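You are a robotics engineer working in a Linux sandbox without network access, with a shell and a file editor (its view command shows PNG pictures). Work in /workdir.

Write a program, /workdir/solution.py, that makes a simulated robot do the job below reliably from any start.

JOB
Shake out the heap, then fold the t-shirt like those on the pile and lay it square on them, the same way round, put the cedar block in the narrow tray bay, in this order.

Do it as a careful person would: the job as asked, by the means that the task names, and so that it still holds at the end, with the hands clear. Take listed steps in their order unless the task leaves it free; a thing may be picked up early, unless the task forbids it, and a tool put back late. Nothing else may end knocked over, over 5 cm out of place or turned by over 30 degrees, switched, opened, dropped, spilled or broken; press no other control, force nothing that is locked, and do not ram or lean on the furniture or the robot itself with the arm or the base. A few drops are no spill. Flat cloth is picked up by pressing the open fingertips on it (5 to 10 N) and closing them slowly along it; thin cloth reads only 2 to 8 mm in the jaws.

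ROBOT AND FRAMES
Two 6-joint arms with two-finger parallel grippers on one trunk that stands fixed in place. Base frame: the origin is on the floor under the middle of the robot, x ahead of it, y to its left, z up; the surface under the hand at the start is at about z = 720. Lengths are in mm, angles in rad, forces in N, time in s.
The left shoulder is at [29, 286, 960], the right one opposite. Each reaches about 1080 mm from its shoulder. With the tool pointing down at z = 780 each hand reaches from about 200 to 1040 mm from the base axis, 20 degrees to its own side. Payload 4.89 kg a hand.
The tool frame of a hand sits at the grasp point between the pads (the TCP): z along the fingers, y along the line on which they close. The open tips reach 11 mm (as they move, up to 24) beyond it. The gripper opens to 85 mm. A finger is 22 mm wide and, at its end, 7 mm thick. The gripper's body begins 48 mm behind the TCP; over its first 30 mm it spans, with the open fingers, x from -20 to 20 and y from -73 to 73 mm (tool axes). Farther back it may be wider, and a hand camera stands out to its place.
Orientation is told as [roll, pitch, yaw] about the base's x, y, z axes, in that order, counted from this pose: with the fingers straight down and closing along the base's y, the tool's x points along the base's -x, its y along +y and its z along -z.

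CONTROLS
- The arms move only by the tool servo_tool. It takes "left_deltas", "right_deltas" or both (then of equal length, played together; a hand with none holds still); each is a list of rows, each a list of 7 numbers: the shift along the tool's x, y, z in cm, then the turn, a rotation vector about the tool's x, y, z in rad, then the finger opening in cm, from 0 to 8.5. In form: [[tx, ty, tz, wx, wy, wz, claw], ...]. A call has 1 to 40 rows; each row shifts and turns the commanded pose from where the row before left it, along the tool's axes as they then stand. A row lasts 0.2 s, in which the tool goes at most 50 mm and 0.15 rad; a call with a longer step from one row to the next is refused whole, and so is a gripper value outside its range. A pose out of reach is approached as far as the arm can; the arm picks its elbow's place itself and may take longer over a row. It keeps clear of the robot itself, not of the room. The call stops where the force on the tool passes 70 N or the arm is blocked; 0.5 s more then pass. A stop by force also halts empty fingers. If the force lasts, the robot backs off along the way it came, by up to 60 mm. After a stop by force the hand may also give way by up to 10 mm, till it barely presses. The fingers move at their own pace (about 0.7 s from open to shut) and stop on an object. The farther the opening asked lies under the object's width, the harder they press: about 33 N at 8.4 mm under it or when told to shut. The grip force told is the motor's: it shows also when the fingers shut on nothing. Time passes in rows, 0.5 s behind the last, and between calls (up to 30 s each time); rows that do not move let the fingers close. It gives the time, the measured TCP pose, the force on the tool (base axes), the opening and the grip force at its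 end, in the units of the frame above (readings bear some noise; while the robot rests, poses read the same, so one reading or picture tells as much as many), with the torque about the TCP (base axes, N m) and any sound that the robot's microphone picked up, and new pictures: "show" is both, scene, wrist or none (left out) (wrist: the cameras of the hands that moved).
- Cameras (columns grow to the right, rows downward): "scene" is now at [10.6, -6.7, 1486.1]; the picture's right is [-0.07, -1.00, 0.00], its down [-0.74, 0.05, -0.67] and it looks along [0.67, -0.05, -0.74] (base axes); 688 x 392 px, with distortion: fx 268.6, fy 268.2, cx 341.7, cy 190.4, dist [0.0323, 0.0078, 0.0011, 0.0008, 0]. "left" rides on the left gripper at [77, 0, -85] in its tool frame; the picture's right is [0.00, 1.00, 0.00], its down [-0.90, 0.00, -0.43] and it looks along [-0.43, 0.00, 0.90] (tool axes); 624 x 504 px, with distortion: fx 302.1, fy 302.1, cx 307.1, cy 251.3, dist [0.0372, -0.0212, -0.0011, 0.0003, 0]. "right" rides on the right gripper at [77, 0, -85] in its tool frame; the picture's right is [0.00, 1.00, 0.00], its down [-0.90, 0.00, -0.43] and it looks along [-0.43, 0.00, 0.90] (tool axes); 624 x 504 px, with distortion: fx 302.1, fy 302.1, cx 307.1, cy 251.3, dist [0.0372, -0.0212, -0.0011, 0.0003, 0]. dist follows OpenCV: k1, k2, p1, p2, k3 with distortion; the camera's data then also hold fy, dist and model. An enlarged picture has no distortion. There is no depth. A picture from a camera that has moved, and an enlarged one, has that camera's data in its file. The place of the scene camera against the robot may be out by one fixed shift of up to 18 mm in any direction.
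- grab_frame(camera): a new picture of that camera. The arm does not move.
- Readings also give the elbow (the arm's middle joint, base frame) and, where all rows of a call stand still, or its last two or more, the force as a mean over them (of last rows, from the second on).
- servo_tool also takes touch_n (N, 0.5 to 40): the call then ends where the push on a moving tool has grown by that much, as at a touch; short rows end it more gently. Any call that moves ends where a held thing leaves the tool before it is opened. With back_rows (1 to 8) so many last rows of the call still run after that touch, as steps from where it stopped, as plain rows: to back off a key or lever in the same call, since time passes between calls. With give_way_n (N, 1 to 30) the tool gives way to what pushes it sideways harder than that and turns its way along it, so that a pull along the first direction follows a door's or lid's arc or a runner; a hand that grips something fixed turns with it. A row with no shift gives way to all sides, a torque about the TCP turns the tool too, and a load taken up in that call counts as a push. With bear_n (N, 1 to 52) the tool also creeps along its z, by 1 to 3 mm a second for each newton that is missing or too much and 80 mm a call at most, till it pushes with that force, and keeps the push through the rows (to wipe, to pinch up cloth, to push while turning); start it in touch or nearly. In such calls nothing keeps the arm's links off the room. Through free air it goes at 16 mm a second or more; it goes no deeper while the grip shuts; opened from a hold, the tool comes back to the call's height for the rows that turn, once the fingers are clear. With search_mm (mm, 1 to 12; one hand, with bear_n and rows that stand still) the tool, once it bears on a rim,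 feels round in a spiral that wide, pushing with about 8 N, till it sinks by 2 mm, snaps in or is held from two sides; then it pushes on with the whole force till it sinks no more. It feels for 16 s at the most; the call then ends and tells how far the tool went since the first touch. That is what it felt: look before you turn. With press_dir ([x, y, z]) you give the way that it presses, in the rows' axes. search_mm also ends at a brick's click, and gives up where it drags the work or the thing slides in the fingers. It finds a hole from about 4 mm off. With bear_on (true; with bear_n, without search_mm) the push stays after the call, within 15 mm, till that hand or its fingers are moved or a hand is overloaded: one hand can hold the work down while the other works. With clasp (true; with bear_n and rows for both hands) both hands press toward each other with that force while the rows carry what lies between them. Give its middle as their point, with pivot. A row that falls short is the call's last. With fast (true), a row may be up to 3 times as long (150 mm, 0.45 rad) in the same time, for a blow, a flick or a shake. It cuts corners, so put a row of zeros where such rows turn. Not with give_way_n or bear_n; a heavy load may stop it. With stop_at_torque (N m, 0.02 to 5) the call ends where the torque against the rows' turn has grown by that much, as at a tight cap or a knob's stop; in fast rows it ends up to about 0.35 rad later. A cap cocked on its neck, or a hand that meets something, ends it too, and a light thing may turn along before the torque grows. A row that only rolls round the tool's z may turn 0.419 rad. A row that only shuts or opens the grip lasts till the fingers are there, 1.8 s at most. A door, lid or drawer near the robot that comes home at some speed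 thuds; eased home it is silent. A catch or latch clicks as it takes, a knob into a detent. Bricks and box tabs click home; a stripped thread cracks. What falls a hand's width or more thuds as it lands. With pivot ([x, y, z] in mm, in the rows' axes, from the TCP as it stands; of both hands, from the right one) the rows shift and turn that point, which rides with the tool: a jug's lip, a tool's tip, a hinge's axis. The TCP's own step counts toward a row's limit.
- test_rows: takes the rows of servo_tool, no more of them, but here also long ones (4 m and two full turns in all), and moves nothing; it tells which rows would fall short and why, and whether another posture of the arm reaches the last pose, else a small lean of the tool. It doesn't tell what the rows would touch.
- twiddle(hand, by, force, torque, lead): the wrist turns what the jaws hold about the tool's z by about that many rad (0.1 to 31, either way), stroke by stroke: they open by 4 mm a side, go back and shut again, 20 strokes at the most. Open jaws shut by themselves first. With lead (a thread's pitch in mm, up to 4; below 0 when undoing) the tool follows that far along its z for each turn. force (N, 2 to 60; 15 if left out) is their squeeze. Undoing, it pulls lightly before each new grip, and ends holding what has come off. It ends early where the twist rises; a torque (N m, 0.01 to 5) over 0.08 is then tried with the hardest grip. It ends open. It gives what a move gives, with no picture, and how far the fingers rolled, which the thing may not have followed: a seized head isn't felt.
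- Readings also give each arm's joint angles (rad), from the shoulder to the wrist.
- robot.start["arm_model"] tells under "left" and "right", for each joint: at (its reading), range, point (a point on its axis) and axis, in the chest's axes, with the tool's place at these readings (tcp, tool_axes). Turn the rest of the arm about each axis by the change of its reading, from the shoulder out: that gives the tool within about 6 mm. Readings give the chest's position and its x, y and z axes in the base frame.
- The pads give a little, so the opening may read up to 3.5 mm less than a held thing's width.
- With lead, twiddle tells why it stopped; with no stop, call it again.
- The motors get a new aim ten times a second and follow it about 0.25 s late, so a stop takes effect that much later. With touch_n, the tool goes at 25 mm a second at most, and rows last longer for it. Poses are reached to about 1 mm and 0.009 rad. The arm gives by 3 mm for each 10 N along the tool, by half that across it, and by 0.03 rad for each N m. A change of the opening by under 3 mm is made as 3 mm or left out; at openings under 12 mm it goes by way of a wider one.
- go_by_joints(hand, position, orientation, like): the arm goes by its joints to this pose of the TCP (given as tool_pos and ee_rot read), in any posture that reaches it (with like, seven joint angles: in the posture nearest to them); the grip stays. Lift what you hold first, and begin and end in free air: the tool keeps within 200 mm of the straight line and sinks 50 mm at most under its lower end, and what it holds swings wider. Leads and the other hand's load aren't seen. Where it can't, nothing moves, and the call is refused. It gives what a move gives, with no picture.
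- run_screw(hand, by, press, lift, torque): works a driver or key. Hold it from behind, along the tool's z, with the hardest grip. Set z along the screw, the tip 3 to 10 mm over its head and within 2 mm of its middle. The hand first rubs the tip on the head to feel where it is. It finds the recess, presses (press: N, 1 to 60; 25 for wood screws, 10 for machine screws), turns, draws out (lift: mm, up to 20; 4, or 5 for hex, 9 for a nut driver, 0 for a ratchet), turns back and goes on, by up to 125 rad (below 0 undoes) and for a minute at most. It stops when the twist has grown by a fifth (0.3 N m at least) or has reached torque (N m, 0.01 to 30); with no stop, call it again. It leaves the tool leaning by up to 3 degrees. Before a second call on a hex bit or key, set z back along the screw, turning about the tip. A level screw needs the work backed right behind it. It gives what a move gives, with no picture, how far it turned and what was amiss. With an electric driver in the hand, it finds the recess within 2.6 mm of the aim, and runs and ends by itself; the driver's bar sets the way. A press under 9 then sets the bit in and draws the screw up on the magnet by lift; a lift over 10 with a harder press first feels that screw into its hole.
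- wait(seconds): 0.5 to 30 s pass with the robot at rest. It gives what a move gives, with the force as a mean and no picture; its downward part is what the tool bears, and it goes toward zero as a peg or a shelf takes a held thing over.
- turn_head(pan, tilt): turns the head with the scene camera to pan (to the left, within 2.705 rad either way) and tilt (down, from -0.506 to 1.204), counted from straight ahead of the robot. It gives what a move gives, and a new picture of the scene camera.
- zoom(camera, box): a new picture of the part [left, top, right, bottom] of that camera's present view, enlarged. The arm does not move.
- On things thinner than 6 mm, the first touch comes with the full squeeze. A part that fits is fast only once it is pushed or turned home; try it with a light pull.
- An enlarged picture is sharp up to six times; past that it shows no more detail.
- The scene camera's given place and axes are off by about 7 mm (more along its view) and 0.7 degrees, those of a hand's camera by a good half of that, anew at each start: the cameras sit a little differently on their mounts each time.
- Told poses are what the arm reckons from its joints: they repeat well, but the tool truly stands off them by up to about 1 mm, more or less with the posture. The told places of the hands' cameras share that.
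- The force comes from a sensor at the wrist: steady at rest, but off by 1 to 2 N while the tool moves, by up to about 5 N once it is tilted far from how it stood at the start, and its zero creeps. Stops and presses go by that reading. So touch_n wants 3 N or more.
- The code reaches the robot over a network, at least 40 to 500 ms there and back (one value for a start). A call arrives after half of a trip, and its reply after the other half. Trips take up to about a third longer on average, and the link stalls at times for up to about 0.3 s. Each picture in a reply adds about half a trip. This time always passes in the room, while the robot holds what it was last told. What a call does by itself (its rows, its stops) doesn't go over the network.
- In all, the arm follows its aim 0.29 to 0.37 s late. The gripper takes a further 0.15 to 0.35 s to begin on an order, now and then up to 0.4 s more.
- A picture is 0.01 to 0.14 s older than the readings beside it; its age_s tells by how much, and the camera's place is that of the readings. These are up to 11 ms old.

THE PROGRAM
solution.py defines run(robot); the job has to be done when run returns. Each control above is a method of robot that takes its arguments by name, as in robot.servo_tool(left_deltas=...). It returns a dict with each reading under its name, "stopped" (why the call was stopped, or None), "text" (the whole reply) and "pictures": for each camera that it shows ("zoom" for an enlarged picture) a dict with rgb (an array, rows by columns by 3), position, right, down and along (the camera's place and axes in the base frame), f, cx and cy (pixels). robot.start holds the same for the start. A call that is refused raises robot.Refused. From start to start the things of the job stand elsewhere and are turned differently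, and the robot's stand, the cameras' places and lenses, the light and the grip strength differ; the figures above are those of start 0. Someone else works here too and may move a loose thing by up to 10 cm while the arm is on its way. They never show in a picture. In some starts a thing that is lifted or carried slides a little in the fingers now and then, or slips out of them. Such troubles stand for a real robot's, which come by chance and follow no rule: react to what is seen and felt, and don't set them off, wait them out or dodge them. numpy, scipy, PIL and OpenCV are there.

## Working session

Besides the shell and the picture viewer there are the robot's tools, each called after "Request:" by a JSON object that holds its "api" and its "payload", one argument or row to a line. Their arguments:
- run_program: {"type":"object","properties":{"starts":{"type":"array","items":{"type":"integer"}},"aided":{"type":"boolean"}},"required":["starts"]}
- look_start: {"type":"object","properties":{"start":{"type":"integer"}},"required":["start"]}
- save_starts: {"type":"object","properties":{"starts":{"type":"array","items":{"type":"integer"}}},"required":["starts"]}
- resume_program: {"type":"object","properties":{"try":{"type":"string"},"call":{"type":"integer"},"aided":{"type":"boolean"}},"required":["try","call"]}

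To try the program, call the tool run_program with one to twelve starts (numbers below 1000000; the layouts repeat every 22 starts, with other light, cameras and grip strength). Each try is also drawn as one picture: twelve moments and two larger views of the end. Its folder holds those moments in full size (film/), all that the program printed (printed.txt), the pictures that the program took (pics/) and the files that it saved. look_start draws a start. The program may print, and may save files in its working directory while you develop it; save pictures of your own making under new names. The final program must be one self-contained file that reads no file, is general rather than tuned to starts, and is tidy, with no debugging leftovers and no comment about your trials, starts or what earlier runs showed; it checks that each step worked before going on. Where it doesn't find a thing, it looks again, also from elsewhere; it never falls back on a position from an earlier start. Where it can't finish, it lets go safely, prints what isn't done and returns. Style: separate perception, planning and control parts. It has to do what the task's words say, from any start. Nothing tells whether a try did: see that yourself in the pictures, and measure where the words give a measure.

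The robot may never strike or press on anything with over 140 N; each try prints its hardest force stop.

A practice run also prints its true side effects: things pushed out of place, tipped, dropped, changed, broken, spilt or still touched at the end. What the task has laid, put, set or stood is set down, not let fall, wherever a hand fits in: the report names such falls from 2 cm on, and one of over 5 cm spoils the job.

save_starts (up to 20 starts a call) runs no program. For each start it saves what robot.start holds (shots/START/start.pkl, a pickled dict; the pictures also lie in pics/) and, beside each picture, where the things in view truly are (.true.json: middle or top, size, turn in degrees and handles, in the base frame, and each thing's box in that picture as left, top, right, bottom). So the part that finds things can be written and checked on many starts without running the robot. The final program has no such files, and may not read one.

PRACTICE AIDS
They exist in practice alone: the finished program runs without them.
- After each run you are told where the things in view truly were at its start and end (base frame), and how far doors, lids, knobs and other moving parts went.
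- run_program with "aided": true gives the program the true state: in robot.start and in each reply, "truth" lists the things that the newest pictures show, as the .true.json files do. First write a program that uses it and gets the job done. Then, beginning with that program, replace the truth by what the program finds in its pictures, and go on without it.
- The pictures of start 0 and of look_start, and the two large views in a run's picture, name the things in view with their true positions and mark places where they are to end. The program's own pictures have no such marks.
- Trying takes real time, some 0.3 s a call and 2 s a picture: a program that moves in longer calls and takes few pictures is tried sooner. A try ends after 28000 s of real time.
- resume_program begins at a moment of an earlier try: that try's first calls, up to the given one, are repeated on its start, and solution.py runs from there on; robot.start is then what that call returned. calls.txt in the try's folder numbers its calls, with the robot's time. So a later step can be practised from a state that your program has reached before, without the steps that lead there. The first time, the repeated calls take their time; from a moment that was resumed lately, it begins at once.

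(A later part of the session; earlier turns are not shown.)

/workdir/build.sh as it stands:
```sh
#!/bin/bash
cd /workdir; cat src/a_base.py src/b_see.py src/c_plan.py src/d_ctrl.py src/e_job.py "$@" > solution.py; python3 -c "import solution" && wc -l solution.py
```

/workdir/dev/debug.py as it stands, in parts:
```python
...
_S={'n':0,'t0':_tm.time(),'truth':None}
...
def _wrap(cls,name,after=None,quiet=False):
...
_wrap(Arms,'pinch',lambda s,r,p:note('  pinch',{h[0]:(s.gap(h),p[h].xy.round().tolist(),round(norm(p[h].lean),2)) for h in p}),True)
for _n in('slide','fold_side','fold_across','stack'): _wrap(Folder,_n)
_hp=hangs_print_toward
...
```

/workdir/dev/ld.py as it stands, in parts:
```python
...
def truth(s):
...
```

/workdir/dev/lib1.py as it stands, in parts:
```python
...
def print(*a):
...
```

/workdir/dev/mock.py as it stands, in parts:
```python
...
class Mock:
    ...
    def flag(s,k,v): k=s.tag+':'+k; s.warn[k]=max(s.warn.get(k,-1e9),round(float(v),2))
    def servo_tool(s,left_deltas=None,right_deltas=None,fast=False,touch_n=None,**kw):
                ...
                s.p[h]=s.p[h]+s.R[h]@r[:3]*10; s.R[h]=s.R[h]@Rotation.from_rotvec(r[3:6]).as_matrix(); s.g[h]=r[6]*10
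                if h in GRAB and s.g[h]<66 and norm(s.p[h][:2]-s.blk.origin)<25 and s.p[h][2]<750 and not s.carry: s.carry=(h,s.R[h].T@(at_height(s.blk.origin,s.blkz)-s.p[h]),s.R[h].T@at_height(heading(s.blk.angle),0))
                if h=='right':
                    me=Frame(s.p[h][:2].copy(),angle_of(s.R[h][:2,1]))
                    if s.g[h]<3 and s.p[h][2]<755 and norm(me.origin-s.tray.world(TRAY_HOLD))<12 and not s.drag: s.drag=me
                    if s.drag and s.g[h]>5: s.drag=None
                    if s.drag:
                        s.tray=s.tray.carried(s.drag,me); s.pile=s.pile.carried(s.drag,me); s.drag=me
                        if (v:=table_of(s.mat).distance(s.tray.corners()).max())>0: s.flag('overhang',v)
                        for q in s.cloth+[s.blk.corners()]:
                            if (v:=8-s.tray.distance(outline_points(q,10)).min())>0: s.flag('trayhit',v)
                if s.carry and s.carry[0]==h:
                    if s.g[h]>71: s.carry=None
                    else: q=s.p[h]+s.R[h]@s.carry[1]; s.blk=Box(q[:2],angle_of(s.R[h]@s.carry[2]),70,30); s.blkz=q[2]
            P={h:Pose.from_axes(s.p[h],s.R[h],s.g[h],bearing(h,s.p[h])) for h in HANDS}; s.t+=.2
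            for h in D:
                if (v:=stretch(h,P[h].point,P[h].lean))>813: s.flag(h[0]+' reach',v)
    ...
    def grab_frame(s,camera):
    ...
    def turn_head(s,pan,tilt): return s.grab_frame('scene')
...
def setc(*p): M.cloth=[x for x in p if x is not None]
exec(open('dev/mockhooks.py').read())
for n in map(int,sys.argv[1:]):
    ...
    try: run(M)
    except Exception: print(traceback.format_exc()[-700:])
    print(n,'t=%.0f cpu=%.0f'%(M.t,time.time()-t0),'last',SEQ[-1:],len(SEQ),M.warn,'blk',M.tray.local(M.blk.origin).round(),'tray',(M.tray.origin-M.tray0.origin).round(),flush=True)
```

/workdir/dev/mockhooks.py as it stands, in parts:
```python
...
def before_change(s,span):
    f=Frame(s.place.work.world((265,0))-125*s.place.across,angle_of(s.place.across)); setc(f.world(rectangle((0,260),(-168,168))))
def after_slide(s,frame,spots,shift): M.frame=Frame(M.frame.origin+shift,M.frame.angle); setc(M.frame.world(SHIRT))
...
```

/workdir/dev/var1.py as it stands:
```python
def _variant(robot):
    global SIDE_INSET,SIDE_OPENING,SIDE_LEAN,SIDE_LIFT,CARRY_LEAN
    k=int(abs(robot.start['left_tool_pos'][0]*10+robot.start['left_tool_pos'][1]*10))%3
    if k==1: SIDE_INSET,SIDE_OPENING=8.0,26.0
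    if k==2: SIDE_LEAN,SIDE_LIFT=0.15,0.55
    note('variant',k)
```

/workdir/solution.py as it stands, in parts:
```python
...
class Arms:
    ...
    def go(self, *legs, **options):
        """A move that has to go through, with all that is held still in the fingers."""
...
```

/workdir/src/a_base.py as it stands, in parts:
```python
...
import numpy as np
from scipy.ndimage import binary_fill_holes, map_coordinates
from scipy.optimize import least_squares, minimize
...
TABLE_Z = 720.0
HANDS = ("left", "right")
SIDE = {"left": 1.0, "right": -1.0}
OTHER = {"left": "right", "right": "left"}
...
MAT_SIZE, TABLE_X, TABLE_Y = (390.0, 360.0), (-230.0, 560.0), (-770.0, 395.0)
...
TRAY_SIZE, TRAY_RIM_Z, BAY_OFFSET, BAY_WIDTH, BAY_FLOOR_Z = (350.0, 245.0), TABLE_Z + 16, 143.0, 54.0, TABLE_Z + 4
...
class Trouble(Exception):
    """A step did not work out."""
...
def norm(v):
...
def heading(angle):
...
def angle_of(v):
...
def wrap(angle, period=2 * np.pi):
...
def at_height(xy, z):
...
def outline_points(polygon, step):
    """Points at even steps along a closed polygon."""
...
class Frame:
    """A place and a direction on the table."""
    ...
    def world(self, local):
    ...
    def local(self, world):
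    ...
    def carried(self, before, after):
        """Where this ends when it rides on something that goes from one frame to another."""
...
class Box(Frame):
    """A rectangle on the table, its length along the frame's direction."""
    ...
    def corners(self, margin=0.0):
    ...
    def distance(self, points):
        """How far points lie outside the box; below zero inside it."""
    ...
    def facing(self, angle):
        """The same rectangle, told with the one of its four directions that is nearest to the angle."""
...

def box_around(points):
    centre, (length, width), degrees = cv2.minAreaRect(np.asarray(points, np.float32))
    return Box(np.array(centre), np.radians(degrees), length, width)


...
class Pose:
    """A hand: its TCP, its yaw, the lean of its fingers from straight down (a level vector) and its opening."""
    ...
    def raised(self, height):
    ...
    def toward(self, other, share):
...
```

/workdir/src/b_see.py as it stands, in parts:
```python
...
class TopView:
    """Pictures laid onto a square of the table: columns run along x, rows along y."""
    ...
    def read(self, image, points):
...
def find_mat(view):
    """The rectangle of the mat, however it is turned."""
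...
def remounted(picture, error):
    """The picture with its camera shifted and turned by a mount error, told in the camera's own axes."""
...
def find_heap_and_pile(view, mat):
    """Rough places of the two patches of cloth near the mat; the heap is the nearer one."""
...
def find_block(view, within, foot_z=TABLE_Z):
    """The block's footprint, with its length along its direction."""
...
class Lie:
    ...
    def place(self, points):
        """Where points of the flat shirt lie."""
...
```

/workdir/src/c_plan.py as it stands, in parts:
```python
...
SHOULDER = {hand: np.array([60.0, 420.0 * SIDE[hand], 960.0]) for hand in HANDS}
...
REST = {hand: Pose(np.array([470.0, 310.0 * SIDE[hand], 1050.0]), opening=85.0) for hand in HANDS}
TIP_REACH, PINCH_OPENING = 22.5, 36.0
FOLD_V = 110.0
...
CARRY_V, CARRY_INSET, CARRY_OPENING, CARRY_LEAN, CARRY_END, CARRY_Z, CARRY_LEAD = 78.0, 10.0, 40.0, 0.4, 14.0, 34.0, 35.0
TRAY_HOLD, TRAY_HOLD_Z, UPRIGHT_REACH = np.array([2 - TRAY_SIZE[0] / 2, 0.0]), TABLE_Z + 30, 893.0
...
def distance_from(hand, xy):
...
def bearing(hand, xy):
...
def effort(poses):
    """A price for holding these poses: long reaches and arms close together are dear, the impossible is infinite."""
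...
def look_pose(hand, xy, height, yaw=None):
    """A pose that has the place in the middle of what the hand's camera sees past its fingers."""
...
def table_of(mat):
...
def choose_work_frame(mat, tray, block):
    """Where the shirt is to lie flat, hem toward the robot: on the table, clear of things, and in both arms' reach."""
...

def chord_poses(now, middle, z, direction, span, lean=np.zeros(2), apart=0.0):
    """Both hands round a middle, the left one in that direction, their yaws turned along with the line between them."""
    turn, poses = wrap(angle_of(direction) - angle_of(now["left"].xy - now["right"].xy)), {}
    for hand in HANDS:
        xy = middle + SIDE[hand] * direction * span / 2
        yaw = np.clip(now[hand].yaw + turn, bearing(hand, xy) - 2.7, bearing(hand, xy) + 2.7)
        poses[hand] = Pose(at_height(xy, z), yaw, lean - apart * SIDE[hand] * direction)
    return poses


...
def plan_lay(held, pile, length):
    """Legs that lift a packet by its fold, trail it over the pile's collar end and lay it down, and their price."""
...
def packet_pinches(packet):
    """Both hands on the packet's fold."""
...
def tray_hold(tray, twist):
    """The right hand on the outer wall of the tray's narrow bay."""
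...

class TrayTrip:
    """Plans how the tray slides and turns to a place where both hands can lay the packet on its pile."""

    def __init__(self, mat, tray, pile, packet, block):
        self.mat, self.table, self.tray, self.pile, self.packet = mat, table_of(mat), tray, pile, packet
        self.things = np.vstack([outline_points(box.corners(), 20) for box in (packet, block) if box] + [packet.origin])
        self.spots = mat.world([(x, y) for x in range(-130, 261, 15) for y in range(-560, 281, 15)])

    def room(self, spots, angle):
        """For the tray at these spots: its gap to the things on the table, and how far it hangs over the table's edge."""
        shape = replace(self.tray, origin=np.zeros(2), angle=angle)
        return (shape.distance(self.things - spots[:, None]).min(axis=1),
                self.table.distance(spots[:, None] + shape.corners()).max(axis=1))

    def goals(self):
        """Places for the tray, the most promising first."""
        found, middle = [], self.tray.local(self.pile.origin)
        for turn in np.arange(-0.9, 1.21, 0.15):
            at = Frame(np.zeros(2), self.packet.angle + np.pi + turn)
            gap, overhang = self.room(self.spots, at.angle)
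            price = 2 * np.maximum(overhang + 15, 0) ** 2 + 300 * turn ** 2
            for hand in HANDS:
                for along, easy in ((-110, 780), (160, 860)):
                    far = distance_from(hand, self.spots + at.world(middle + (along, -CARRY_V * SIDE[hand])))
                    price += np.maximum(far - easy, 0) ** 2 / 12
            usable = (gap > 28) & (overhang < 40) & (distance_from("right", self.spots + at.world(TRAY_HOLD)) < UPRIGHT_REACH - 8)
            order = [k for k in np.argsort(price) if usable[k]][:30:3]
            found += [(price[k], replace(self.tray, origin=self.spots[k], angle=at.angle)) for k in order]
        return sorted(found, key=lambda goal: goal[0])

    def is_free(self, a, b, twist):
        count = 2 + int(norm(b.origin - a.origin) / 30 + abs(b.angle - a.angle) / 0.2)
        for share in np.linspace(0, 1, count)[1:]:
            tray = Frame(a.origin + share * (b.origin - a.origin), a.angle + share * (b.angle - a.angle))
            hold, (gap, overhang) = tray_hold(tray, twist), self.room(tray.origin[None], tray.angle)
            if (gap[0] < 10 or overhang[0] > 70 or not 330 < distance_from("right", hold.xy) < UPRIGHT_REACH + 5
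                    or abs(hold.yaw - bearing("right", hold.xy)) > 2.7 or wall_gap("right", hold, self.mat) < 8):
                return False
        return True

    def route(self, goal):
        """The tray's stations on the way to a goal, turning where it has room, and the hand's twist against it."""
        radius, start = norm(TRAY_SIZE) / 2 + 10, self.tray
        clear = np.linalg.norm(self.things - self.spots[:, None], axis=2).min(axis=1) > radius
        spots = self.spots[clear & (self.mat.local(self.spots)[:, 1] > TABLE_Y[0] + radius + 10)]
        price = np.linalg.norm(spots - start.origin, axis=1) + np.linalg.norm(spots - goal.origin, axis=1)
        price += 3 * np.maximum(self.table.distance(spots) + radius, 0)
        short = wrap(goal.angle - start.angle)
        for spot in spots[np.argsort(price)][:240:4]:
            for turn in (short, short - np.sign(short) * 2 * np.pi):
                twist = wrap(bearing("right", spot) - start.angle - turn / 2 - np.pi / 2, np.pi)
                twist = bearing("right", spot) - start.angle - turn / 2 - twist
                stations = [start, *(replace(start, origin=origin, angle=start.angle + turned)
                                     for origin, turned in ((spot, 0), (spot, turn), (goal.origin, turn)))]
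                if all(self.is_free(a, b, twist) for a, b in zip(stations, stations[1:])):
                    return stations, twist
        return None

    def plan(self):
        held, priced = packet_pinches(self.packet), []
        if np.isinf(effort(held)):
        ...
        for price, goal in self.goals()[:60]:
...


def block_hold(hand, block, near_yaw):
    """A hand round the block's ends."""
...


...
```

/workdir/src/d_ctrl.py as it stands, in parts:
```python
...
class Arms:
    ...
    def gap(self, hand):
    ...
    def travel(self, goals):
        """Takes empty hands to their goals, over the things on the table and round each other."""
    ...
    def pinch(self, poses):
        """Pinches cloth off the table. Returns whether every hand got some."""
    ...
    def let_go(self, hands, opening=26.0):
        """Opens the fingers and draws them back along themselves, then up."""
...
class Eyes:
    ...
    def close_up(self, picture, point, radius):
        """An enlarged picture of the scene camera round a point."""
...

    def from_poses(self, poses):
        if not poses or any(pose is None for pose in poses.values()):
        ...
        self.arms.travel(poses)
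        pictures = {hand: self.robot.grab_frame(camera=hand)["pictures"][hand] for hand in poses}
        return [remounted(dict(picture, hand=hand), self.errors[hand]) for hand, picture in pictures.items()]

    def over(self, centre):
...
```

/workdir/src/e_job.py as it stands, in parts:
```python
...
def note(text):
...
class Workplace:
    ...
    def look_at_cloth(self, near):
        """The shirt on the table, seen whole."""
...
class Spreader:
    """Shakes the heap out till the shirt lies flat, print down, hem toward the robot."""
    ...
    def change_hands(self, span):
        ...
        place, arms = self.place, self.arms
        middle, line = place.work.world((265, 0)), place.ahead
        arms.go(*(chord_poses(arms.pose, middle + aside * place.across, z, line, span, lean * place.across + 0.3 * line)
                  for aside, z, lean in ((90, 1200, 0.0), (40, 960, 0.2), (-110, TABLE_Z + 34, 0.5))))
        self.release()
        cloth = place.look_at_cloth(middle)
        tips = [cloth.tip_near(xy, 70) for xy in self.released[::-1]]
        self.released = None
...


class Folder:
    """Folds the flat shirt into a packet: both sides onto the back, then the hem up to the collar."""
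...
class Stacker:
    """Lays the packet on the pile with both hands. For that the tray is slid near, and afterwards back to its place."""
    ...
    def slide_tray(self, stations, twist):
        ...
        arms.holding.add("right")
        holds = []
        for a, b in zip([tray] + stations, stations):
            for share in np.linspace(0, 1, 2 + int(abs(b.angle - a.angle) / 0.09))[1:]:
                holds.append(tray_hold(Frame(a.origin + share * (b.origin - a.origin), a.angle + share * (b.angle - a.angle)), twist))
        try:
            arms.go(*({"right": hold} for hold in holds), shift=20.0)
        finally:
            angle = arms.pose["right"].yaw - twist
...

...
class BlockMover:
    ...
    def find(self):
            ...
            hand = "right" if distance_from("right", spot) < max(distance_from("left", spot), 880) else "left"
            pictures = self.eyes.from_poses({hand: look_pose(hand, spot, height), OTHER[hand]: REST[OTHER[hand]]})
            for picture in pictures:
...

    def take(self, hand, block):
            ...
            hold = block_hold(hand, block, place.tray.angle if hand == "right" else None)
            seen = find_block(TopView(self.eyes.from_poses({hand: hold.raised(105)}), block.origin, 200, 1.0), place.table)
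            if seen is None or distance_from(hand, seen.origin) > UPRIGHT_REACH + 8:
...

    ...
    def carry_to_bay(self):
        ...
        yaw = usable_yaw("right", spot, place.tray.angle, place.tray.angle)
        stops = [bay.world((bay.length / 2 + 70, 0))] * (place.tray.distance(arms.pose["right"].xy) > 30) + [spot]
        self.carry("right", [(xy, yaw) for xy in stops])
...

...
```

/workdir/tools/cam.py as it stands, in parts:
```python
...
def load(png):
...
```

```bash
cd /workdir; python3 - <<'E'
import re
p='src/c_plan.py'; s=open(p).read()
s=s.replace('''        """For the tray at these spots: its gap to the things on the table, and how far it hangs over the table's edge."""
        shape = replace(self.tray, origin=np.zeros(2), angle=angle)
        return (shape.distance(self.things - spots[:, None]).min(axis=1),
                self.table.distance(spots[:, None] + shape.corners()).max(axis=1))
''','''        """For the tray at these spots: its gap to the things on the table, and how far inside the edge its middle is."""
        shape = replace(self.tray, origin=np.zeros(2), angle=angle)
        return shape.distance(self.things - spots[:, None]).min(axis=1), -self.table.distance(spots)
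''')
s=s.replace('''            gap, overhang = self.room(self.spots, at.angle)
            price = 2 * np.maximum(overhang + 15, 0) ** 2 + 300 * turn ** 2''','''            gap, footing = self.room(self.spots, at.angle)
            price = np.maximum(170 - footing, 0) ** 2 / 8 + 300 * turn ** 2''')
s=s.replace("(gap > 28) & (overhang < 40)","(gap > 28) & (footing > 95)")
s=s.replace('''            hold, (gap, overhang) = tray_hold(tray, twist), self.room(tray.origin[None], tray.angle)
            if (gap[0] < 10 or overhang[0] > 70 or''','''            hold, (gap, footing) = tray_hold(tray, twist), self.room(tray.origin[None], tray.angle)
            if (gap[0] < 10 or footing[0] < 90 or''')
s=s.replace("price += 3 * np.maximum(self.table.distance(spots) + radius, 0)","price += 2 * np.maximum(self.table.distance(spots) + 170, 0)")
s=s.replace("TIP_REACH, PINCH_OPENING","PARKED = {\"left\": Pose(np.array([330.0, 600.0, 1050.0]), 0.5, opening=85.0), \"right\": REST[\"right\"]}\nTIP_REACH, PINCH_OPENING",1)
open(p,'w').write(s)
p='src/e_job.py'; s=open(p).read()
s=s.replace("stops = [bay.world((bay.length / 2 + 70, 0))] * (place.tray.distance(arms.pose[\"right\"].xy) > 30) + [spot]","stops = [bay.world((bay.length / 2 + 70, 0)), spot] if place.tray.distance(arms.pose[\"right\"].xy) > 30 else [spot]")
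s=s.replace("pictures = self.eyes.from_poses({hand: look_pose(hand, spot, height), OTHER[hand]: REST[OTHER[hand]]})","pictures = self.eyes.from_poses({hand: look_pose(hand, spot, height), OTHER[hand]: PARKED[OTHER[hand]]})")
s=s.replace('''seen = find_block(TopView(self.eyes.from_poses({hand: hold.raised(105)}), block.origin, 200, 1.0), place.table)''','''arms.travel({hand: hold.raised(105), OTHER[hand]: PARKED[OTHER[hand]]})
            seen = find_block(TopView([self.eyes.from_hand(hand)], block.origin, 200, 1.0), place.table)''')
s=s.replace('''            pictures = self.eyes.from_poses({hand: look_pose(hand, spot, height), OTHER[hand]: PARKED[OTHER[hand]]})
            for picture in pictures:
                block = find_block(TopView([picture], spot, 400, 1.5), place.table, TABLE_Z + 2)
                if block:
                    place.block = block
                    return block
''','''            pose = look_pose(hand, spot, height)
            if pose:
                self.arms.travel({hand: pose, OTHER[hand]: PARKED[OTHER[hand]]})
                block = find_block(TopView([self.eyes.from_hand(hand)], spot, 400, 1.5), place.table, TABLE_Z + 2)
                if block:
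                    place.block = block
                    return block
''')
open(p,'w').write(s)
p='src/d_ctrl.py'; s=open(p).read()
s=s.replace('''        pictures = {hand: self.robot.grab_frame(camera=hand)["pictures"][hand] for hand in poses}
        return [remounted(dict(picture, hand=hand), self.errors[hand]) for hand, picture in pictures.items()]
''','''        return [self.from_hand(hand) for hand in poses]
''')
s=s.replace('''    def from_poses(self, poses):''','''    def from_hand(self, hand):
        return remounted(dict(self.robot.grab_frame(camera=hand)["pictures"][hand], hand=hand), self.errors[hand])

    def from_poses(self, poses):''')
open(p,'w').write(s)
p='dev/mock.py'; s=open(p).read()
s=s.replace("if (v:=table_of(s.mat).distance(s.tray.corners()).max())>0: s.flag('overhang',v)","if (v:=table_of(s.mat).distance(s.tray.corners()).max())>40: s.flag('overhang',v)")
s=s.replace("print(traceback.format_exc()[-700:])","print(traceback.format_exc()[-250:])")
open(p,'w').write(s)
E
cat > dev/mockall.sh <<'E'
#!/bin/bash
cd /workdir
(timeout 560 python3 dev/mock.py 0 1 2 3 4 5 6 7 8 9 10 > /tmp/m1.txt 2>&1 &  timeout 560 python3 dev/mock.py 11 12 13 14 15 16 17 18 19 20 21 > /tmp/m2.txt 2>&1; wait); cat /tmp/m1.txt /tmp/m2.txt | cut -c1-300 | uniq | tail -80
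E
chmod +x dev/mockall.sh; dev/mockall.sh
```

```text
   packet [796.  16.] 0 pile [ 565. -247.] 0 price 0 [(849, 0.2), (619, 0.2)]
0 t=267 cpu=8 last ['find'] 33 {} blk [-143.   -0.] tray [-0. -1.]
not done: the tray cannot be brought into both hands' reach
1 t=191 cpu=8 last ['return_tr'] 26 {'change_hands:arms': 6.03} blk [-174.  650.] tray [0. 0.]
   packet [788.  24.] 0 pile [ 654. -310.] 26 price 11 [(897, 0.0), (731, 0.0)]
2 t=291 cpu=10 last ['find'] 36 {'change_hands:arms': 7.88, 'change_hands:l table': 21.89, 'look_at_cloth:arms': 10.12, 'slide_tray:overhang': 95.72} blk [-143.    0.] tray [-0. -0.]
   packet [731. 149.] 0 pile [ 671. -210.] 34 price 0 [(826, 0.4), (772, 0.4)]
3 t=301 cpu=10 last ['find'] 38 {'slide_tray:overhang': 69.31} blk [-142.    0.] tray [-0.  1.]
   packet [768.  86.] 0 pile [ 636. -179.] 0 price 0 [(858, 0.2), (701, 0.2)]
4 t=274 cpu=9 last ['find'] 33 {'slide_tray:overhang': 114.49} blk [-143.   -0.] tray [ 1. -1.]
   packet [780.  57.] 0 pile [ 524. -204.] 0 price 0 [(789, 0.4), (587, 0.4)]
5 t=272 cpu=9 last ['find'] 33 {} blk [-143.   -0.] tray [-1.  0.]
not done: the tray cannot be brought into both hands' reach
6 t=191 cpu=7 last ['return_tr'] 26 {'change_hands:arms': 7.04} blk [-58. 702.] tray [0. 0.]
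   packet [787.  40.] 0 pile [ 568. -222.] 0 price 0 [(834, 0.3), (627, 0.3)]
7 t=281 cpu=8 last ['find'] 33 {} blk [-143.    0.] tray [-1. -1.]
   packet [768.  76.] 0 pile [ 622. -236.] 17 price 0 [(844, 0.4), (702, 0.4)]
8 t=283 cpu=8 last ['find'] 36 {'slide_tray:overhang': 58.21} blk [-142.   -0.] tray [0. 0.]
   packet [756.  74.] 6 pile [ 603. -255.] 23 price 0 [(829, 0.4), (686, 0.4)]
9 t=281 cpu=8 last ['find'] 36 {'slide_tray:overhang': 63.73} blk [-143.    0.] tray [-0. -0.]
   packet [776.  62.] 0 pile [ 607. -252.] 17 price 0 [(842, 0.4), (684, 0.4)]
10 t=280 cpu=8 last ['find'] 36 {'slide_tray:overhang': 73.85} blk [-142.    0.] tray [-0. -0.]
   packet [763.  86.] 0 pile [ 634. -179.] 0 price 0 [(857, 0.2), (700, 0.2)]
11 t=271 cpu=8 last ['find'] 33 {'change_hands:arms': 0.62, 'slide_tray:overhang': 111.16} blk [-145.   -2.] tray [ 1. -1.]
   packet [747. 124.] 0 pile [ 545. -149.] 0 price 0 [(768, 0.4), (622, 0.4)]
12 t=287 cpu=9 last ['find'] 36 {} blk [-143.   -0.] tray [-0. -0.]
   packet [774.  64.] 0 pile [ 649. -201.] 0 price 0 [(882, 0.1), (710, 0.1)]
13 t=274 cpu=9 last ['find'] 33 {'change_hands:arms': 6.1, 'slide_tray:overhang': 113.84} blk [-144.    0.] tray [ 1. -1.]
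   packet [788.  34.] 0 pile [ 612. -281.] 17 price 0 [(865, 0.2), (684, 0.2)]
14 t=280 cpu=9 last ['find'] 36 {'slide_tray:overhang': 73.12} blk [-143.   -0.] tray [-0. -0.]
not done: the tray cannot be brought into both hands' reach
15 t=188 cpu=8 last ['return_tr'] 26 {} blk [-116.  717.] tray [0. 0.]
   packet [763.  78.] 0 pile [ 602. -180.] 0 price 0 [(832, 0.3), (669, 0.3)]
16 t=283 cpu=9 last ['find'] 36 {} blk [-143.    0.] tray [-0. -1.]
   packet [783.  41.] 0 pile [ 536. -220.] 0 price 0 [(808, 0.4), (595, 0.4)]
17 t=272 cpu=8 last ['find'] 33 {} blk [-144.    0.] tray [ 0. -0.]
spreading goes on after: the hem's corners could not be taken
not done: the shirt could not be spread flat
18 t=547 cpu=14 last ['return_tr'] 83 {} blk [ 22. 727.] tray [0. 0.]
   packet [774.  67.] 0 pile [ 638. -264.] 26 price 0 [(854, 0.4), (721, 0.4)]
19 t=286 cpu=9 last ['find'] 36 {'slide_tray:overhang': 95.95} blk [-143.    0.] tray [0. 0.]
   packet [795.  18.] 0 pile [ 569. -245.] 0 price 0 [(850, 0.2), (623, 0.2)]
20 t=278 cpu=8 last ['find'] 33 {} blk [-144.   -0.] tray [-0. -1.]
spreading goes on after: the hem's corners could not be taken
not done: the shirt could not be spread flat
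21 t=559 cpu=12 last ['return_tr'] 83 {'trail:l reach': 888.08, 'change_hands:l reach': 889.39, 'change_hands:l table': 18.55, 'look_at_cloth:l reach': 850.62} blk [-250.  782.] tray [0. 0.]
```

```bash
cd /workdir; python3 - <<'E'
p='src/c_plan.py'; s=open(p).read()
a=s.index('class TrayTrip:'); b=s.index('def block_hold')
s=s[:a]+'''class TrayTrip:
    """Plans how the tray slides and turns to a place where both hands can lay the packet on its pile."""
    STEP, TURN, START = 15.0, 0.14, (30, 16, 4)

    def __init__(self, mat, tray, pile, packet, block):
        self.mat, self.table, self.tray, self.pile, self.packet = mat, table_of(mat), tray, pile, packet
        self.things = np.vstack([outline_points(box.corners(), 20) for box in (packet, block) if box] + [packet.origin])
        self.angles = tray.angle + self.TURN * (np.arange(61) - self.START[0])
        self.spots = tray.origin + self.STEP * (np.moveaxis(np.indices((33, 50)), 0, -1) - self.START[1:]) @ mat.axes
        self.wall_side = min(mat.local(tray.world(TRAY_HOLD))[1] - 10, TABLE_Y[0] + 215)

    def room(self, spots, angle):
        """For the tray at these spots: its gap to the things on the table, and how far inside the edge its middle is."""
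        shape = replace(self.tray, origin=np.zeros(2), angle=angle)
        return shape.distance(self.things - spots[..., None, :]).min(axis=-1), -self.table.distance(spots)

    def is_free(self, spots, angle, twist):
        """Whether the tray has room at these spots and the hand can hold it there."""
        at, (gap, footing) = Frame(np.zeros(2), angle), self.room(spots, angle)
        offset = spots + at.world(TRAY_HOLD) - SHOULDER["right"][:2]
        far, roll = np.linalg.norm(offset, axis=-1), angle + twist - np.arctan2(offset[..., 1], offset[..., 0])
        to_wall = self.mat.local(spots[..., None, :] + at.world(Box(np.zeros(2), 0, *TRAY_SIZE).corners()))[..., 1].min(axis=-1)
        return ((gap > 12) & (footing > 80) & (far > 330) & (far < UPRIGHT_REACH + 5) & (np.abs(roll) < 2.7)
                & (to_wall > TABLE_Y[0] + 15) & (self.mat.local(spots + at.world(TRAY_HOLD))[..., 1] > self.wall_side))

    def prices(self, angle):
        """How badly the tray stands for the lay at each spot."""
        at, (gap, footing) = Frame(np.zeros(2), angle), self.room(self.spots, angle)
        turn, middle = wrap(angle - self.packet.angle - np.pi), self.tray.local(self.pile.origin)
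        price = np.maximum(170 - footing, 0) ** 2 / 8 + 300 * turn ** 2
        for hand in HANDS:
            for along, easy in ((-110, 780), (160, 860)):
                far = distance_from(hand, self.spots + at.world(middle + (along, -CARRY_V * SIDE[hand])))
                price += np.maximum(far - easy, 0) ** 2 / 12
        return np.where((gap > 28) & (footing > 95) & (-0.9 < turn < 1.2), price, np.inf)

    def steps_from_start(self, twist):
        """For each turn and spot, the number of steps that take the tray there."""
        free = np.array([self.is_free(self.spots, angle, twist) for angle in self.angles])
        steps = np.full(free.shape, np.inf)
        steps[self.START] = 0
        for _ in range(80):
            steps = np.minimum(steps, np.where(free, minimum_filter(steps, 3, mode="nearest") + 1, np.inf))
        return steps

    def station(self, cell):
        return replace(self.tray, origin=self.spots[cell[1:]], angle=self.angles[cell[0]])

    def route(self, steps, cell, twist):
        """The few stations, joined by straight moves, that lead from the start to this cell."""
        cells = [cell]
        while steps[cells[-1]] > 0:
            near = [tuple(np.clip(np.add(cells[-1], k) - 1, 0, np.subtract(steps.shape, 1))) for k in np.ndindex(3, 3, 3)]
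            cells.append(min(near, key=lambda c: steps[c] + norm(np.subtract(c, self.START)) / 200))
        way, stations = [self.station(c) for c in cells], [self.tray]
        way.pop()
        while way:
            straight = (k for k, goal in enumerate(way)
                        if all(self.is_free(at.origin, at.angle, twist) for at in between(stations[-1], goal)))
            k = next(straight, len(way) - 1)
            stations, way = stations + [way[k]], way[:k]
        return stations

    def plan(self):
        """The tray's stations, and the twist of the hand against the tray."""
        held, prices, choices = packet_pinches(self.packet), np.array([self.prices(angle) for angle in self.angles]), []
        if np.isinf(effort(held)):
            raise Trouble("the folded shirt is out of reach")
        middle = np.pi / 2 + np.pi * np.round((bearing("right", self.tray.origin) - self.tray.angle - np.pi / 2) / np.pi)
        for twist in middle + np.array([-np.pi, 0, np.pi]):
            steps = self.steps_from_start(twist)
            totals = prices + 4 * steps
            for k in np.argsort(totals, axis=None)[:90:6]:
                cell = np.unravel_index(k, totals.shape)
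                if np.isfinite(totals[cell]):
                    pile = self.pile.carried(self.tray, self.station(cell))
                    choices.append((totals[cell] + plan_lay(held, pile, self.packet.length)[0], steps, cell, twist))
        price, *best = min(choices, key=lambda choice: choice[0], default=(np.inf,))
        if np.isinf(price):
            raise Trouble("the tray cannot be brought into both hands' reach")
        return self.route(*best), best[2]


'''+s[b:]
open(p,'w').write(s)
p='src/a_base.py'; s=open(p).read()
s=s.replace("binary_fill_holes, map_coordinates","binary_fill_holes, map_coordinates, minimum_filter")
s=s.replace('''def box_around(points):''','''def between(a, b):
    """Frames at small steps on the straight way from one frame to another, the first left out."""
    count = 1 + int(max(norm(b.origin - a.origin) / 20, abs(b.angle - a.angle) / 0.09))
    return [Frame(a.origin + (b.origin - a.origin) * k / count, a.angle + (b.angle - a.angle) * k / count)
            for k in range(1, count + 1)]


def box_around(points):''')
open(p,'w').write(s)
p='src/e_job.py'; s=open(p).read()
s=s.replace('''        holds = []
        for a, b in zip([tray] + stations, stations):
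            for share in np.linspace(0, 1, 2 + int(abs(b.angle - a.angle) / 0.09))[1:]:
                holds.append(tray_hold(Frame(a.origin + share * (b.origin - a.origin), a.angle + share * (b.angle - a.angle)), twist))
        try:
            arms.go(*({"right": hold} for hold in holds), shift=20.0)
''','''        way = [at for a, b in zip([tray] + stations, stations) for at in between(a, b)]
        try:
            arms.go(*({"right": tray_hold(at, twist)} for at in way))
''')
open(p,'w').write(s)
E
grep -n "twist" dev/x_tray.py | head -3; cat dev/x_tray.py | head -20; sed -n '/^def tray_hold/,/^$/p' src/c_plan.py
```

```text
def _experiment(robot):
    arms=Arms(robot); eyes=Eyes(robot,arms); place=Workplace(arms,eyes); tray=place.tray; h='right'
    def tell(tag):
        T=_S['T']; note(tag,'tray',T['white clothes tray']['centre'],T['white clothes tray']['yaw'],'pile',T['folded pink t-shirt']['centre'],T['folded pink t-shirt']['yaw'])
    tell('before')
    xy=tray.world((-173,0)); pose=pinch_pose(h,xy,heading(tray.angle),opening=26.0).raised(7.5)
    arms.travel({'left':REST['left'],h:pose.raised(70)})
    note(arms.move({h:pose},touch_n=8.0)); arms.grip([h],0.0); note('gap',arms.gap(h))
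    start=arms.pose[h]
    way=at_height(-heading(place.mat.angle),0); side=at_height(left_of(heading(place.mat.angle)),0)
    r=arms.move({h:start.but(point=start.point+side*20)},shift=5.0,touch_n=12.0); note('first',r,arms.force(h),arms.reading[h+'_moment'])
    if r: 
        arms.let_go([h]); return
    for k in (60,100,140):
        r=arms.move({h:start.but(point=start.point+side*k)},shift=12.0); note(k,r,arms.force(h),arms.reading[h+'_moment'],arms.gap(h))
        robot.grab_frame(camera='right'); robot.grab_frame(camera='scene'); tell('out')
    r=arms.move({h:start},shift=15.0); note(r,arms.force(h),arms.reading[h+'_moment'])
    arms.let_go([h]); place.look_at_pile(); tell('back')
def tray_hold(tray, twist):
    """The right hand on the outer wall of the tray's narrow bay."""
    return Pose(at_height(tray.world(TRAY_HOLD), TRAY_HOLD_Z), tray.angle + twist)
```

```bash
cd /workdir; dev/mockall.sh; python3 - <<'E'
exec(open('dev/ld.py').read())
for n in (2,3,18,19,21,1,4):
    st=pickle.load(open(f'shots/{n}/start.pkl','rb')); T=truth(n)
    v=TopView([st['pictures']['scene']],(600,0),1000,4.0)
    mat=find_mat(v); hp=find_heap_and_pile(v,mat); m=mat.facing(angle_of(hp[1]-mat.origin)+np.pi/2)
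    bay=T['narrow tray bay']; a=np.radians(bay['yaw']+90); tray=Box(np.array(bay['top'][:2])+143*heading(a),a,*TRAY_SIZE)
    b=T['cedar block']; blk=Box(np.array(b['centre'][:2]),np.radians(b['yaw']),70,30)
    w=choose_work_frame(m,tray,blk); print(n,w.origin.round(),round(np.degrees(wrap(w.angle-np.pi))),'hem',w.world((462,0)).round(),m.local(w.world((462,0))).round())
E
```

```text
   packet [796.  16.] 0 pile [ 539. -268.] 6 price 0 [(832, 0.4), (600, 0.4)]
0 t=264 cpu=12 last ['find'] 33 {'slide_tray:overhang': 66.77} blk [-143.   -0.] tray [-0. -0.]
   packet [757. 118.] -6 pile [ 679. -139.] -5 price 0 [(881, 0.0), (746, 0.0)]
1 t=276 cpu=11 last ['find'] 33 {'change_hands:arms': 6.03, 'slide_tray:overhang': 128.95} blk [-143.   -1.] tray [-0. -0.]
   packet [788.  24.] 0 pile [ 650. -313.] 27 price 62 [(895, 0.0), (727, 0.0)]
2 t=287 cpu=12 last ['find'] 36 {'change_hands:arms': 7.88, 'change_hands:l table': 21.89, 'look_at_cloth:arms': 10.12, 'slide_tray:overhang': 99.85} blk [-143.    0.] tray [-0. -0.]
   packet [731. 149.] 0 pile [ 656. -175.] 20 price 0 [(825, 0.4), (753, 0.4)]
3 t=294 cpu=15 last ['find'] 38 {'slide_tray:overhang': 75.66} blk [-142.    0.] tray [-0.  1.]
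   packet [768.  86.] 0 pile [ 648. -174.] -2 price 0 [(869, 0.1), (712, 0.1)]
4 t=263 cpu=13 last ['find'] 33 {'slide_tray:overhang': 97.73} blk [-143.   -0.] tray [ 1. -1.]
   packet [780.  57.] 0 pile [ 524. -247.] 14 price 0 [(788, 0.4), (598, 0.4)]
5 t=266 cpu=13 last ['find'] 33 {'slide_tray:overhang': 44.16} blk [-143.   -0.] tray [-1.  0.]
   packet [748. 136.] -6 pile [ 687. -138.] -2 price 0 [(880, 0.1), (760, 0.1)]
6 t=263 cpu=11 last ['find'] 33 {'change_hands:arms': 7.04, 'slide_tray:overhang': 108.07} blk [-143.   -0.] tray [ 1. -1.]
   packet [787.  40.] 0 pile [ 565. -260.] 9 price 0 [(838, 0.3), (631, 0.3)]
7 t=273 cpu=13 last ['find'] 33 {'slide_tray:overhang': 60.72} blk [-144.    0.] tray [-1. -0.]
   packet [768.  76.] 0 pile [ 632. -268.] 29 price 0 [(846, 0.4), (716, 0.4)]
8 t=290 cpu=13 last ['find'] 36 {'slide_tray:overhang': 59.75} blk [-142.   -0.] tray [0. 0.]
   packet [756.  74.] 6 pile [ 592. -232.] 14 price 0 [(827, 0.4), (670, 0.4)]
9 t=280 cpu=14 last ['find'] 36 {'slide_tray:overhang': 63.22} blk [-143.    0.] tray [-0. -0.]
   packet [776.  62.] 0 pile [ 618. -252.] 15 price 0 [(855, 0.3), (693, 0.3)]
10 t=284 cpu=15 last ['find'] 36 {'slide_tray:overhang': 60.22} blk [-142.    0.] tray [-0. -0.]
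   packet [763.  86.] 0 pile [ 636. -179.] -2 price 0 [(862, 0.1), (700, 0.1)]
11 t=261 cpu=12 last ['find'] 33 {'change_hands:arms': 0.62, 'slide_tray:overhang': 109.08} blk [-145.   -2.] tray [ 1. -2.]
   packet [747. 124.] 0 pile [ 547. -181.] 6 price 0 [(778, 0.4), (624, 0.4)]
12 t=280 cpu=13 last ['find'] 36 {} blk [-143.   -0.] tray [-0. -1.]
   packet [774.  64.] 0 pile [ 665. -207.] 3 price 0 [(890, 0.0), (729, 0.0)]
13 t=264 cpu=14 last ['find'] 33 {'change_hands:arms': 6.1, 'slide_tray:overhang': 105.57} blk [-144.    0.] tray [ 0. -1.]
   packet [788.  34.] 0 pile [ 594. -270.] 13 price 0 [(856, 0.3), (663, 0.3)]
14 t=279 cpu=12 last ['find'] 36 {'slide_tray:overhang': 83.84} blk [-143.   -0.] tray [-0. -0.]
   packet [787.  39.] 0 pile [ 684. -237.] 4 price 0 [(921, -0.06), (745, 0.0)]
15 t=262 cpu=14 last ['find'] 33 {'slide_tray:overhang': 115.12} blk [-142.   40.] tray [-0.  1.]
   packet [763.  78.] 0 pile [ 604. -253.] 24 price 0 [(827, 0.4), (688, 0.4)]
16 t=278 cpu=14 last ['find'] 36 {'slide_tray:overhang': 64.42} blk [-143.    0.] tray [-0. -0.]
   packet [783.  41.] 0 pile [ 542. -254.] 11 price 0 [(812, 0.4), (611, 0.4)]
17 t=265 cpu=13 last ['find'] 33 {'slide_tray:overhang': 43.72} blk [-144.    0.] tray [-0. -0.]
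spreading goes on after: the hem's corners could not be taken
not done: the shirt could not be spread flat
18 t=547 cpu=13 last ['return_tr'] 83 {} blk [ 22. 727.] tray [0. 0.]
   packet [774.  67.] 0 pile [ 650. -290.] 40 price 150 [(850, 0.4), (736, 0.4)]
19 t=282 cpu=12 last ['find'] 36 {'slide_tray:overhang': 89.33, 'lay:r wall': 0.92} blk [-143.    0.] tray [0. 0.]
   packet [795.  18.] 0 pile [ 556. -249.] 2 price 0 [(838, 0.3), (614, 0.3)]
20 t=273 cpu=14 last ['find'] 33 {'slide_tray:overhang': 48.57} blk [-144.   -0.] tray [-0. -0.]
spreading goes on after: the hem's corners could not be taken
not done: the shirt could not be spread flat
21 t=559 cpu=15 last ['return_tr'] 83 {'trail:l reach': 888.08, 'change_hands:l reach': 889.39, 'change_hands:l table': 18.55, 'look_at_cloth:l reach': 850.62} blk [-250.  782.] tray [0. 0.]
2 [1050.   25.] 0 hem [588.  25.] [-202. -115.]
3 [1027.  156.] 0 hem [565. 156.] [-217.    2.]
18 [1050.  132.] 0 hem [588. 132.] [-202.  -10.]
19 [1034.   71.] 0 hem [572.  71.] [-202.  -85.]
21 [ 959. -147.] 29 hem [ 554. -368.] [-82. -67.]
1 [979. 101.] -6 hem [520. 147.] [-55. 186.]
4 [953.  90.] 0 hem [491.  90.] [-59. 169.]
```

```bash
cd /workdir; python3 - <<'E'
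p='src/c_plan.py'; s=open(p).read()
s=s.replace('''def chord_poses(''','''def choose_changing_place(work, table, tray, span):
    """Where the hem can lie pointing at the robot with both its corners in both hands' reach."""
    def price(middle):
        corners = middle + np.outer((-0.5, 0.5), span * heading(work.angle))
        total = sum((np.maximum(distance_from(hand, corners) - 800, 0) ** 2).sum() for hand in HANDS)
        total += 30 * max(table.distance(corners).max() + 40, 0) ** 2 + 30 * max(70 - tray.distance(corners).min(), 0) ** 2
        return total + 0.3 * norm(middle - work.world((265, 110))) ** 2

    return min((work.world((u, v)) for u in range(220, 341, 10) for v in range(-20, 181, 10)), key=price)


def chord_poses(''',1)
open(p,'w').write(s)
p='src/e_job.py'; s=open(p).read()
s=s.replace('''        middle, line = place.work.world((265, 0)), place.ahead
''','''        middle, line = choose_changing_place(place.work, place.table, place.tray, span), place.ahead
''')
s=s.replace("for aside, z, lean in ((90, 1200, 0.0), (40, 960, 0.2), (-110, TABLE_Z + 34, 0.5))))","for aside, z, lean in ((200, 1200, 0.0), (150, 960, 0.2), (0, TABLE_Z + 34, 0.5))))")
s=s.replace("cloth = place.look_at_cloth(middle)\n","cloth = place.look_at_cloth(middle + 110 * place.across)\n")
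open(p,'w').write(s)
p='dev/mockhooks.py'; s=open(p).read()
s=s.replace("f=Frame(s.place.work.world((265,0))-125*s.place.across,","f=Frame(choose_changing_place(s.place.work,s.place.table,s.place.tray,span)-15*s.place.across,")
open(p,'w').write(s)
p='dev/debug.py'; s=open(p).read()
s=s.replace("for _n in('slide','fold_side','fold_across','stack'): _wrap(Folder,_n)","""for _n in('slide','fold_side','fold_across'): _wrap(Folder,_n)
for _n in('stack','lay','slide_tray','return_tray'): _wrap(Stacker,_n)
for _n in('take','pass_on','carry_to_bay','set_down'): _wrap(BlockMover,_n)
def _bx(b): return b and '%s a%.0f %.0fx%.0f'%(b.origin.round(),np.degrees(b.angle),b.length,b.width)
def _tr(name):
    t=_S.get('T',{}).get(name); return t and {k:v for k,v in t.items() if k not in('name','box')}
_wrap(BlockMover,'find',lambda s,r:note('  block',_bx(r),_tr('cedar block')),True)
_wrap(TrayTrip,'plan',lambda s,r:note('  trip',[_bx(b) for b in r[0]],round(r[1],2)),True)
_ck=Folder.checked
def _checked(cloth,angle,length,name):
    b=box_around(cloth.points).facing(angle); note('  ',name,_bx(b),'fill %.2f'%(cloth.area/b.length/b.width)); return _ck(cloth,angle,length,name)
Folder.checked=staticmethod(_checked)
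_mf=measure_flat
def measure_flat(*a):
    r=_mf(*a); note('  flaw %.0f'%r[1]); return r
def _keep(view,name,**k):
    _pk.dump(dict(pics=[{k:(v if k!='rgb' else cv2.imencode('.jpg',v[:,:,::-1],[1,97])[1]) for k,v in p.items()} for p in view.pictures],centre=view.corner+len(view.grid)*view.cell/2,reach=len(view.grid)*view.cell/2,truth=dict(_S.get('T',{})),call=_S['calls'],**k),open(name,'wb'))
def _trayseen(s,r):
    _S['k']=_S.get('k',0)+1; _keep(r,'top%02d.pkl'%_S['k'],pile=s.pile.__dict__,tray=s.tray.__dict__,table=s.table.__dict__)
    note('  top%d tray'%_S['k'],_bx(s.tray),'pile',_bx(s.pile),'shirt',_tr('pink t-shirt'))
_wrap(Workplace,'look_at_tray',_trayseen,True)
_wrap(Workplace,'look_at_pile',lambda s,r:note('  tray',_bx(s.tray),'pile',_bx(s.pile),(_tr('folded pink t-shirt') or {}).get('centre')),True)""")
open(p,'w').write(s)
open('dev/var1.py','w').write('''
def _variant(robot):
    Spreader.ROUNDS=7
def _lay(self,packet):
    arms=self.arms; note('> lay c%d t%.0f'%(_S['calls'],_S['time']))
    if not arms.pinch(packet_pinches(packet)): raise Trouble("the folded shirt could not be pinched")
    legs=plan_lay(dict(arms.pose),self.place.pile,packet.length)[1]
    if legs is None: raise Trouble("the pile is out of the hands' reach")
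    pic=self.eyes.turn_head(angle_of(self.place.pile.origin))
    def shot(): self.eyes.close_up(pic,at_height((arms.pose['left'].xy+arms.pose['right'].xy)/2,max(arms.pose['left'].point[2]-110,770)),260)
    arms.go(*legs[:3],shift=30.0); shot()
    arms.go(legs[3],{h:legs[3][h].toward(legs[4][h],0.5) for h in HANDS},shift=30.0); shot()
    arms.go(legs[4],shift=30.0); shot()
    note('  down',{h[0]:(self.place.pile.local(arms.pose[h].xy).round(),round(arms.pose[h].point[2]),arms.pose[h].lean.round(2)) for h in HANDS})
    arms.let_go(HANDS,30.0); shot()
Stacker.lay=_lay
''')
E
python3 dev/mock.py 18 2 3 19 1 13 2>&1 | cut -c1-250; ./build.sh dev/debug.py dev/var1.py
```

```text
   packet [746. 126.] 0 pile [ 682. -233.] 34 price 0 [(851, 0.4), (776, 0.4)]
18 t=293 cpu=14 last ['find'] 38 {'slide_tray:overhang': 72.19} blk [-142.    0.] tray [-0.  0.]
   packet [788.  24.] 0 pile [ 650. -313.] 27 price 62 [(895, 0.0), (727, 0.0)]
2 t=281 cpu=12 last ['find'] 36 {'slide_tray:overhang': 99.85} blk [-143.    0.] tray [-0. -0.]
   packet [731. 149.] 0 pile [ 656. -175.] 20 price 0 [(825, 0.4), (753, 0.4)]
3 t=292 cpu=13 last ['find'] 38 {'slide_tray:overhang': 75.66} blk [-142.    0.] tray [-0.  1.]
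   packet [774.  67.] 0 pile [ 650. -290.] 40 price 150 [(850, 0.4), (736, 0.4)]
19 t=279 cpu=11 last ['find'] 36 {'slide_tray:overhang': 89.33, 'lay:r wall': 0.92} blk [-143.    0.] tray [0. 0.]
   packet [757. 118.] -6 pile [ 679. -139.] -5 price 0 [(881, 0.0), (746, 0.0)]
1 t=277 cpu=11 last ['find'] 33 {'slide_tray:overhang': 128.95} blk [-143.   -1.] tray [-0. -0.]
   packet [774.  64.] 0 pile [ 665. -207.] 3 price 0 [(890, 0.0), (729, 0.0)]
13 t=264 cpu=13 last ['find'] 33 {'slide_tray:overhang': 105.57} blk [-144.    0.] tray [ 0. -1.]
1785 solution.py
```

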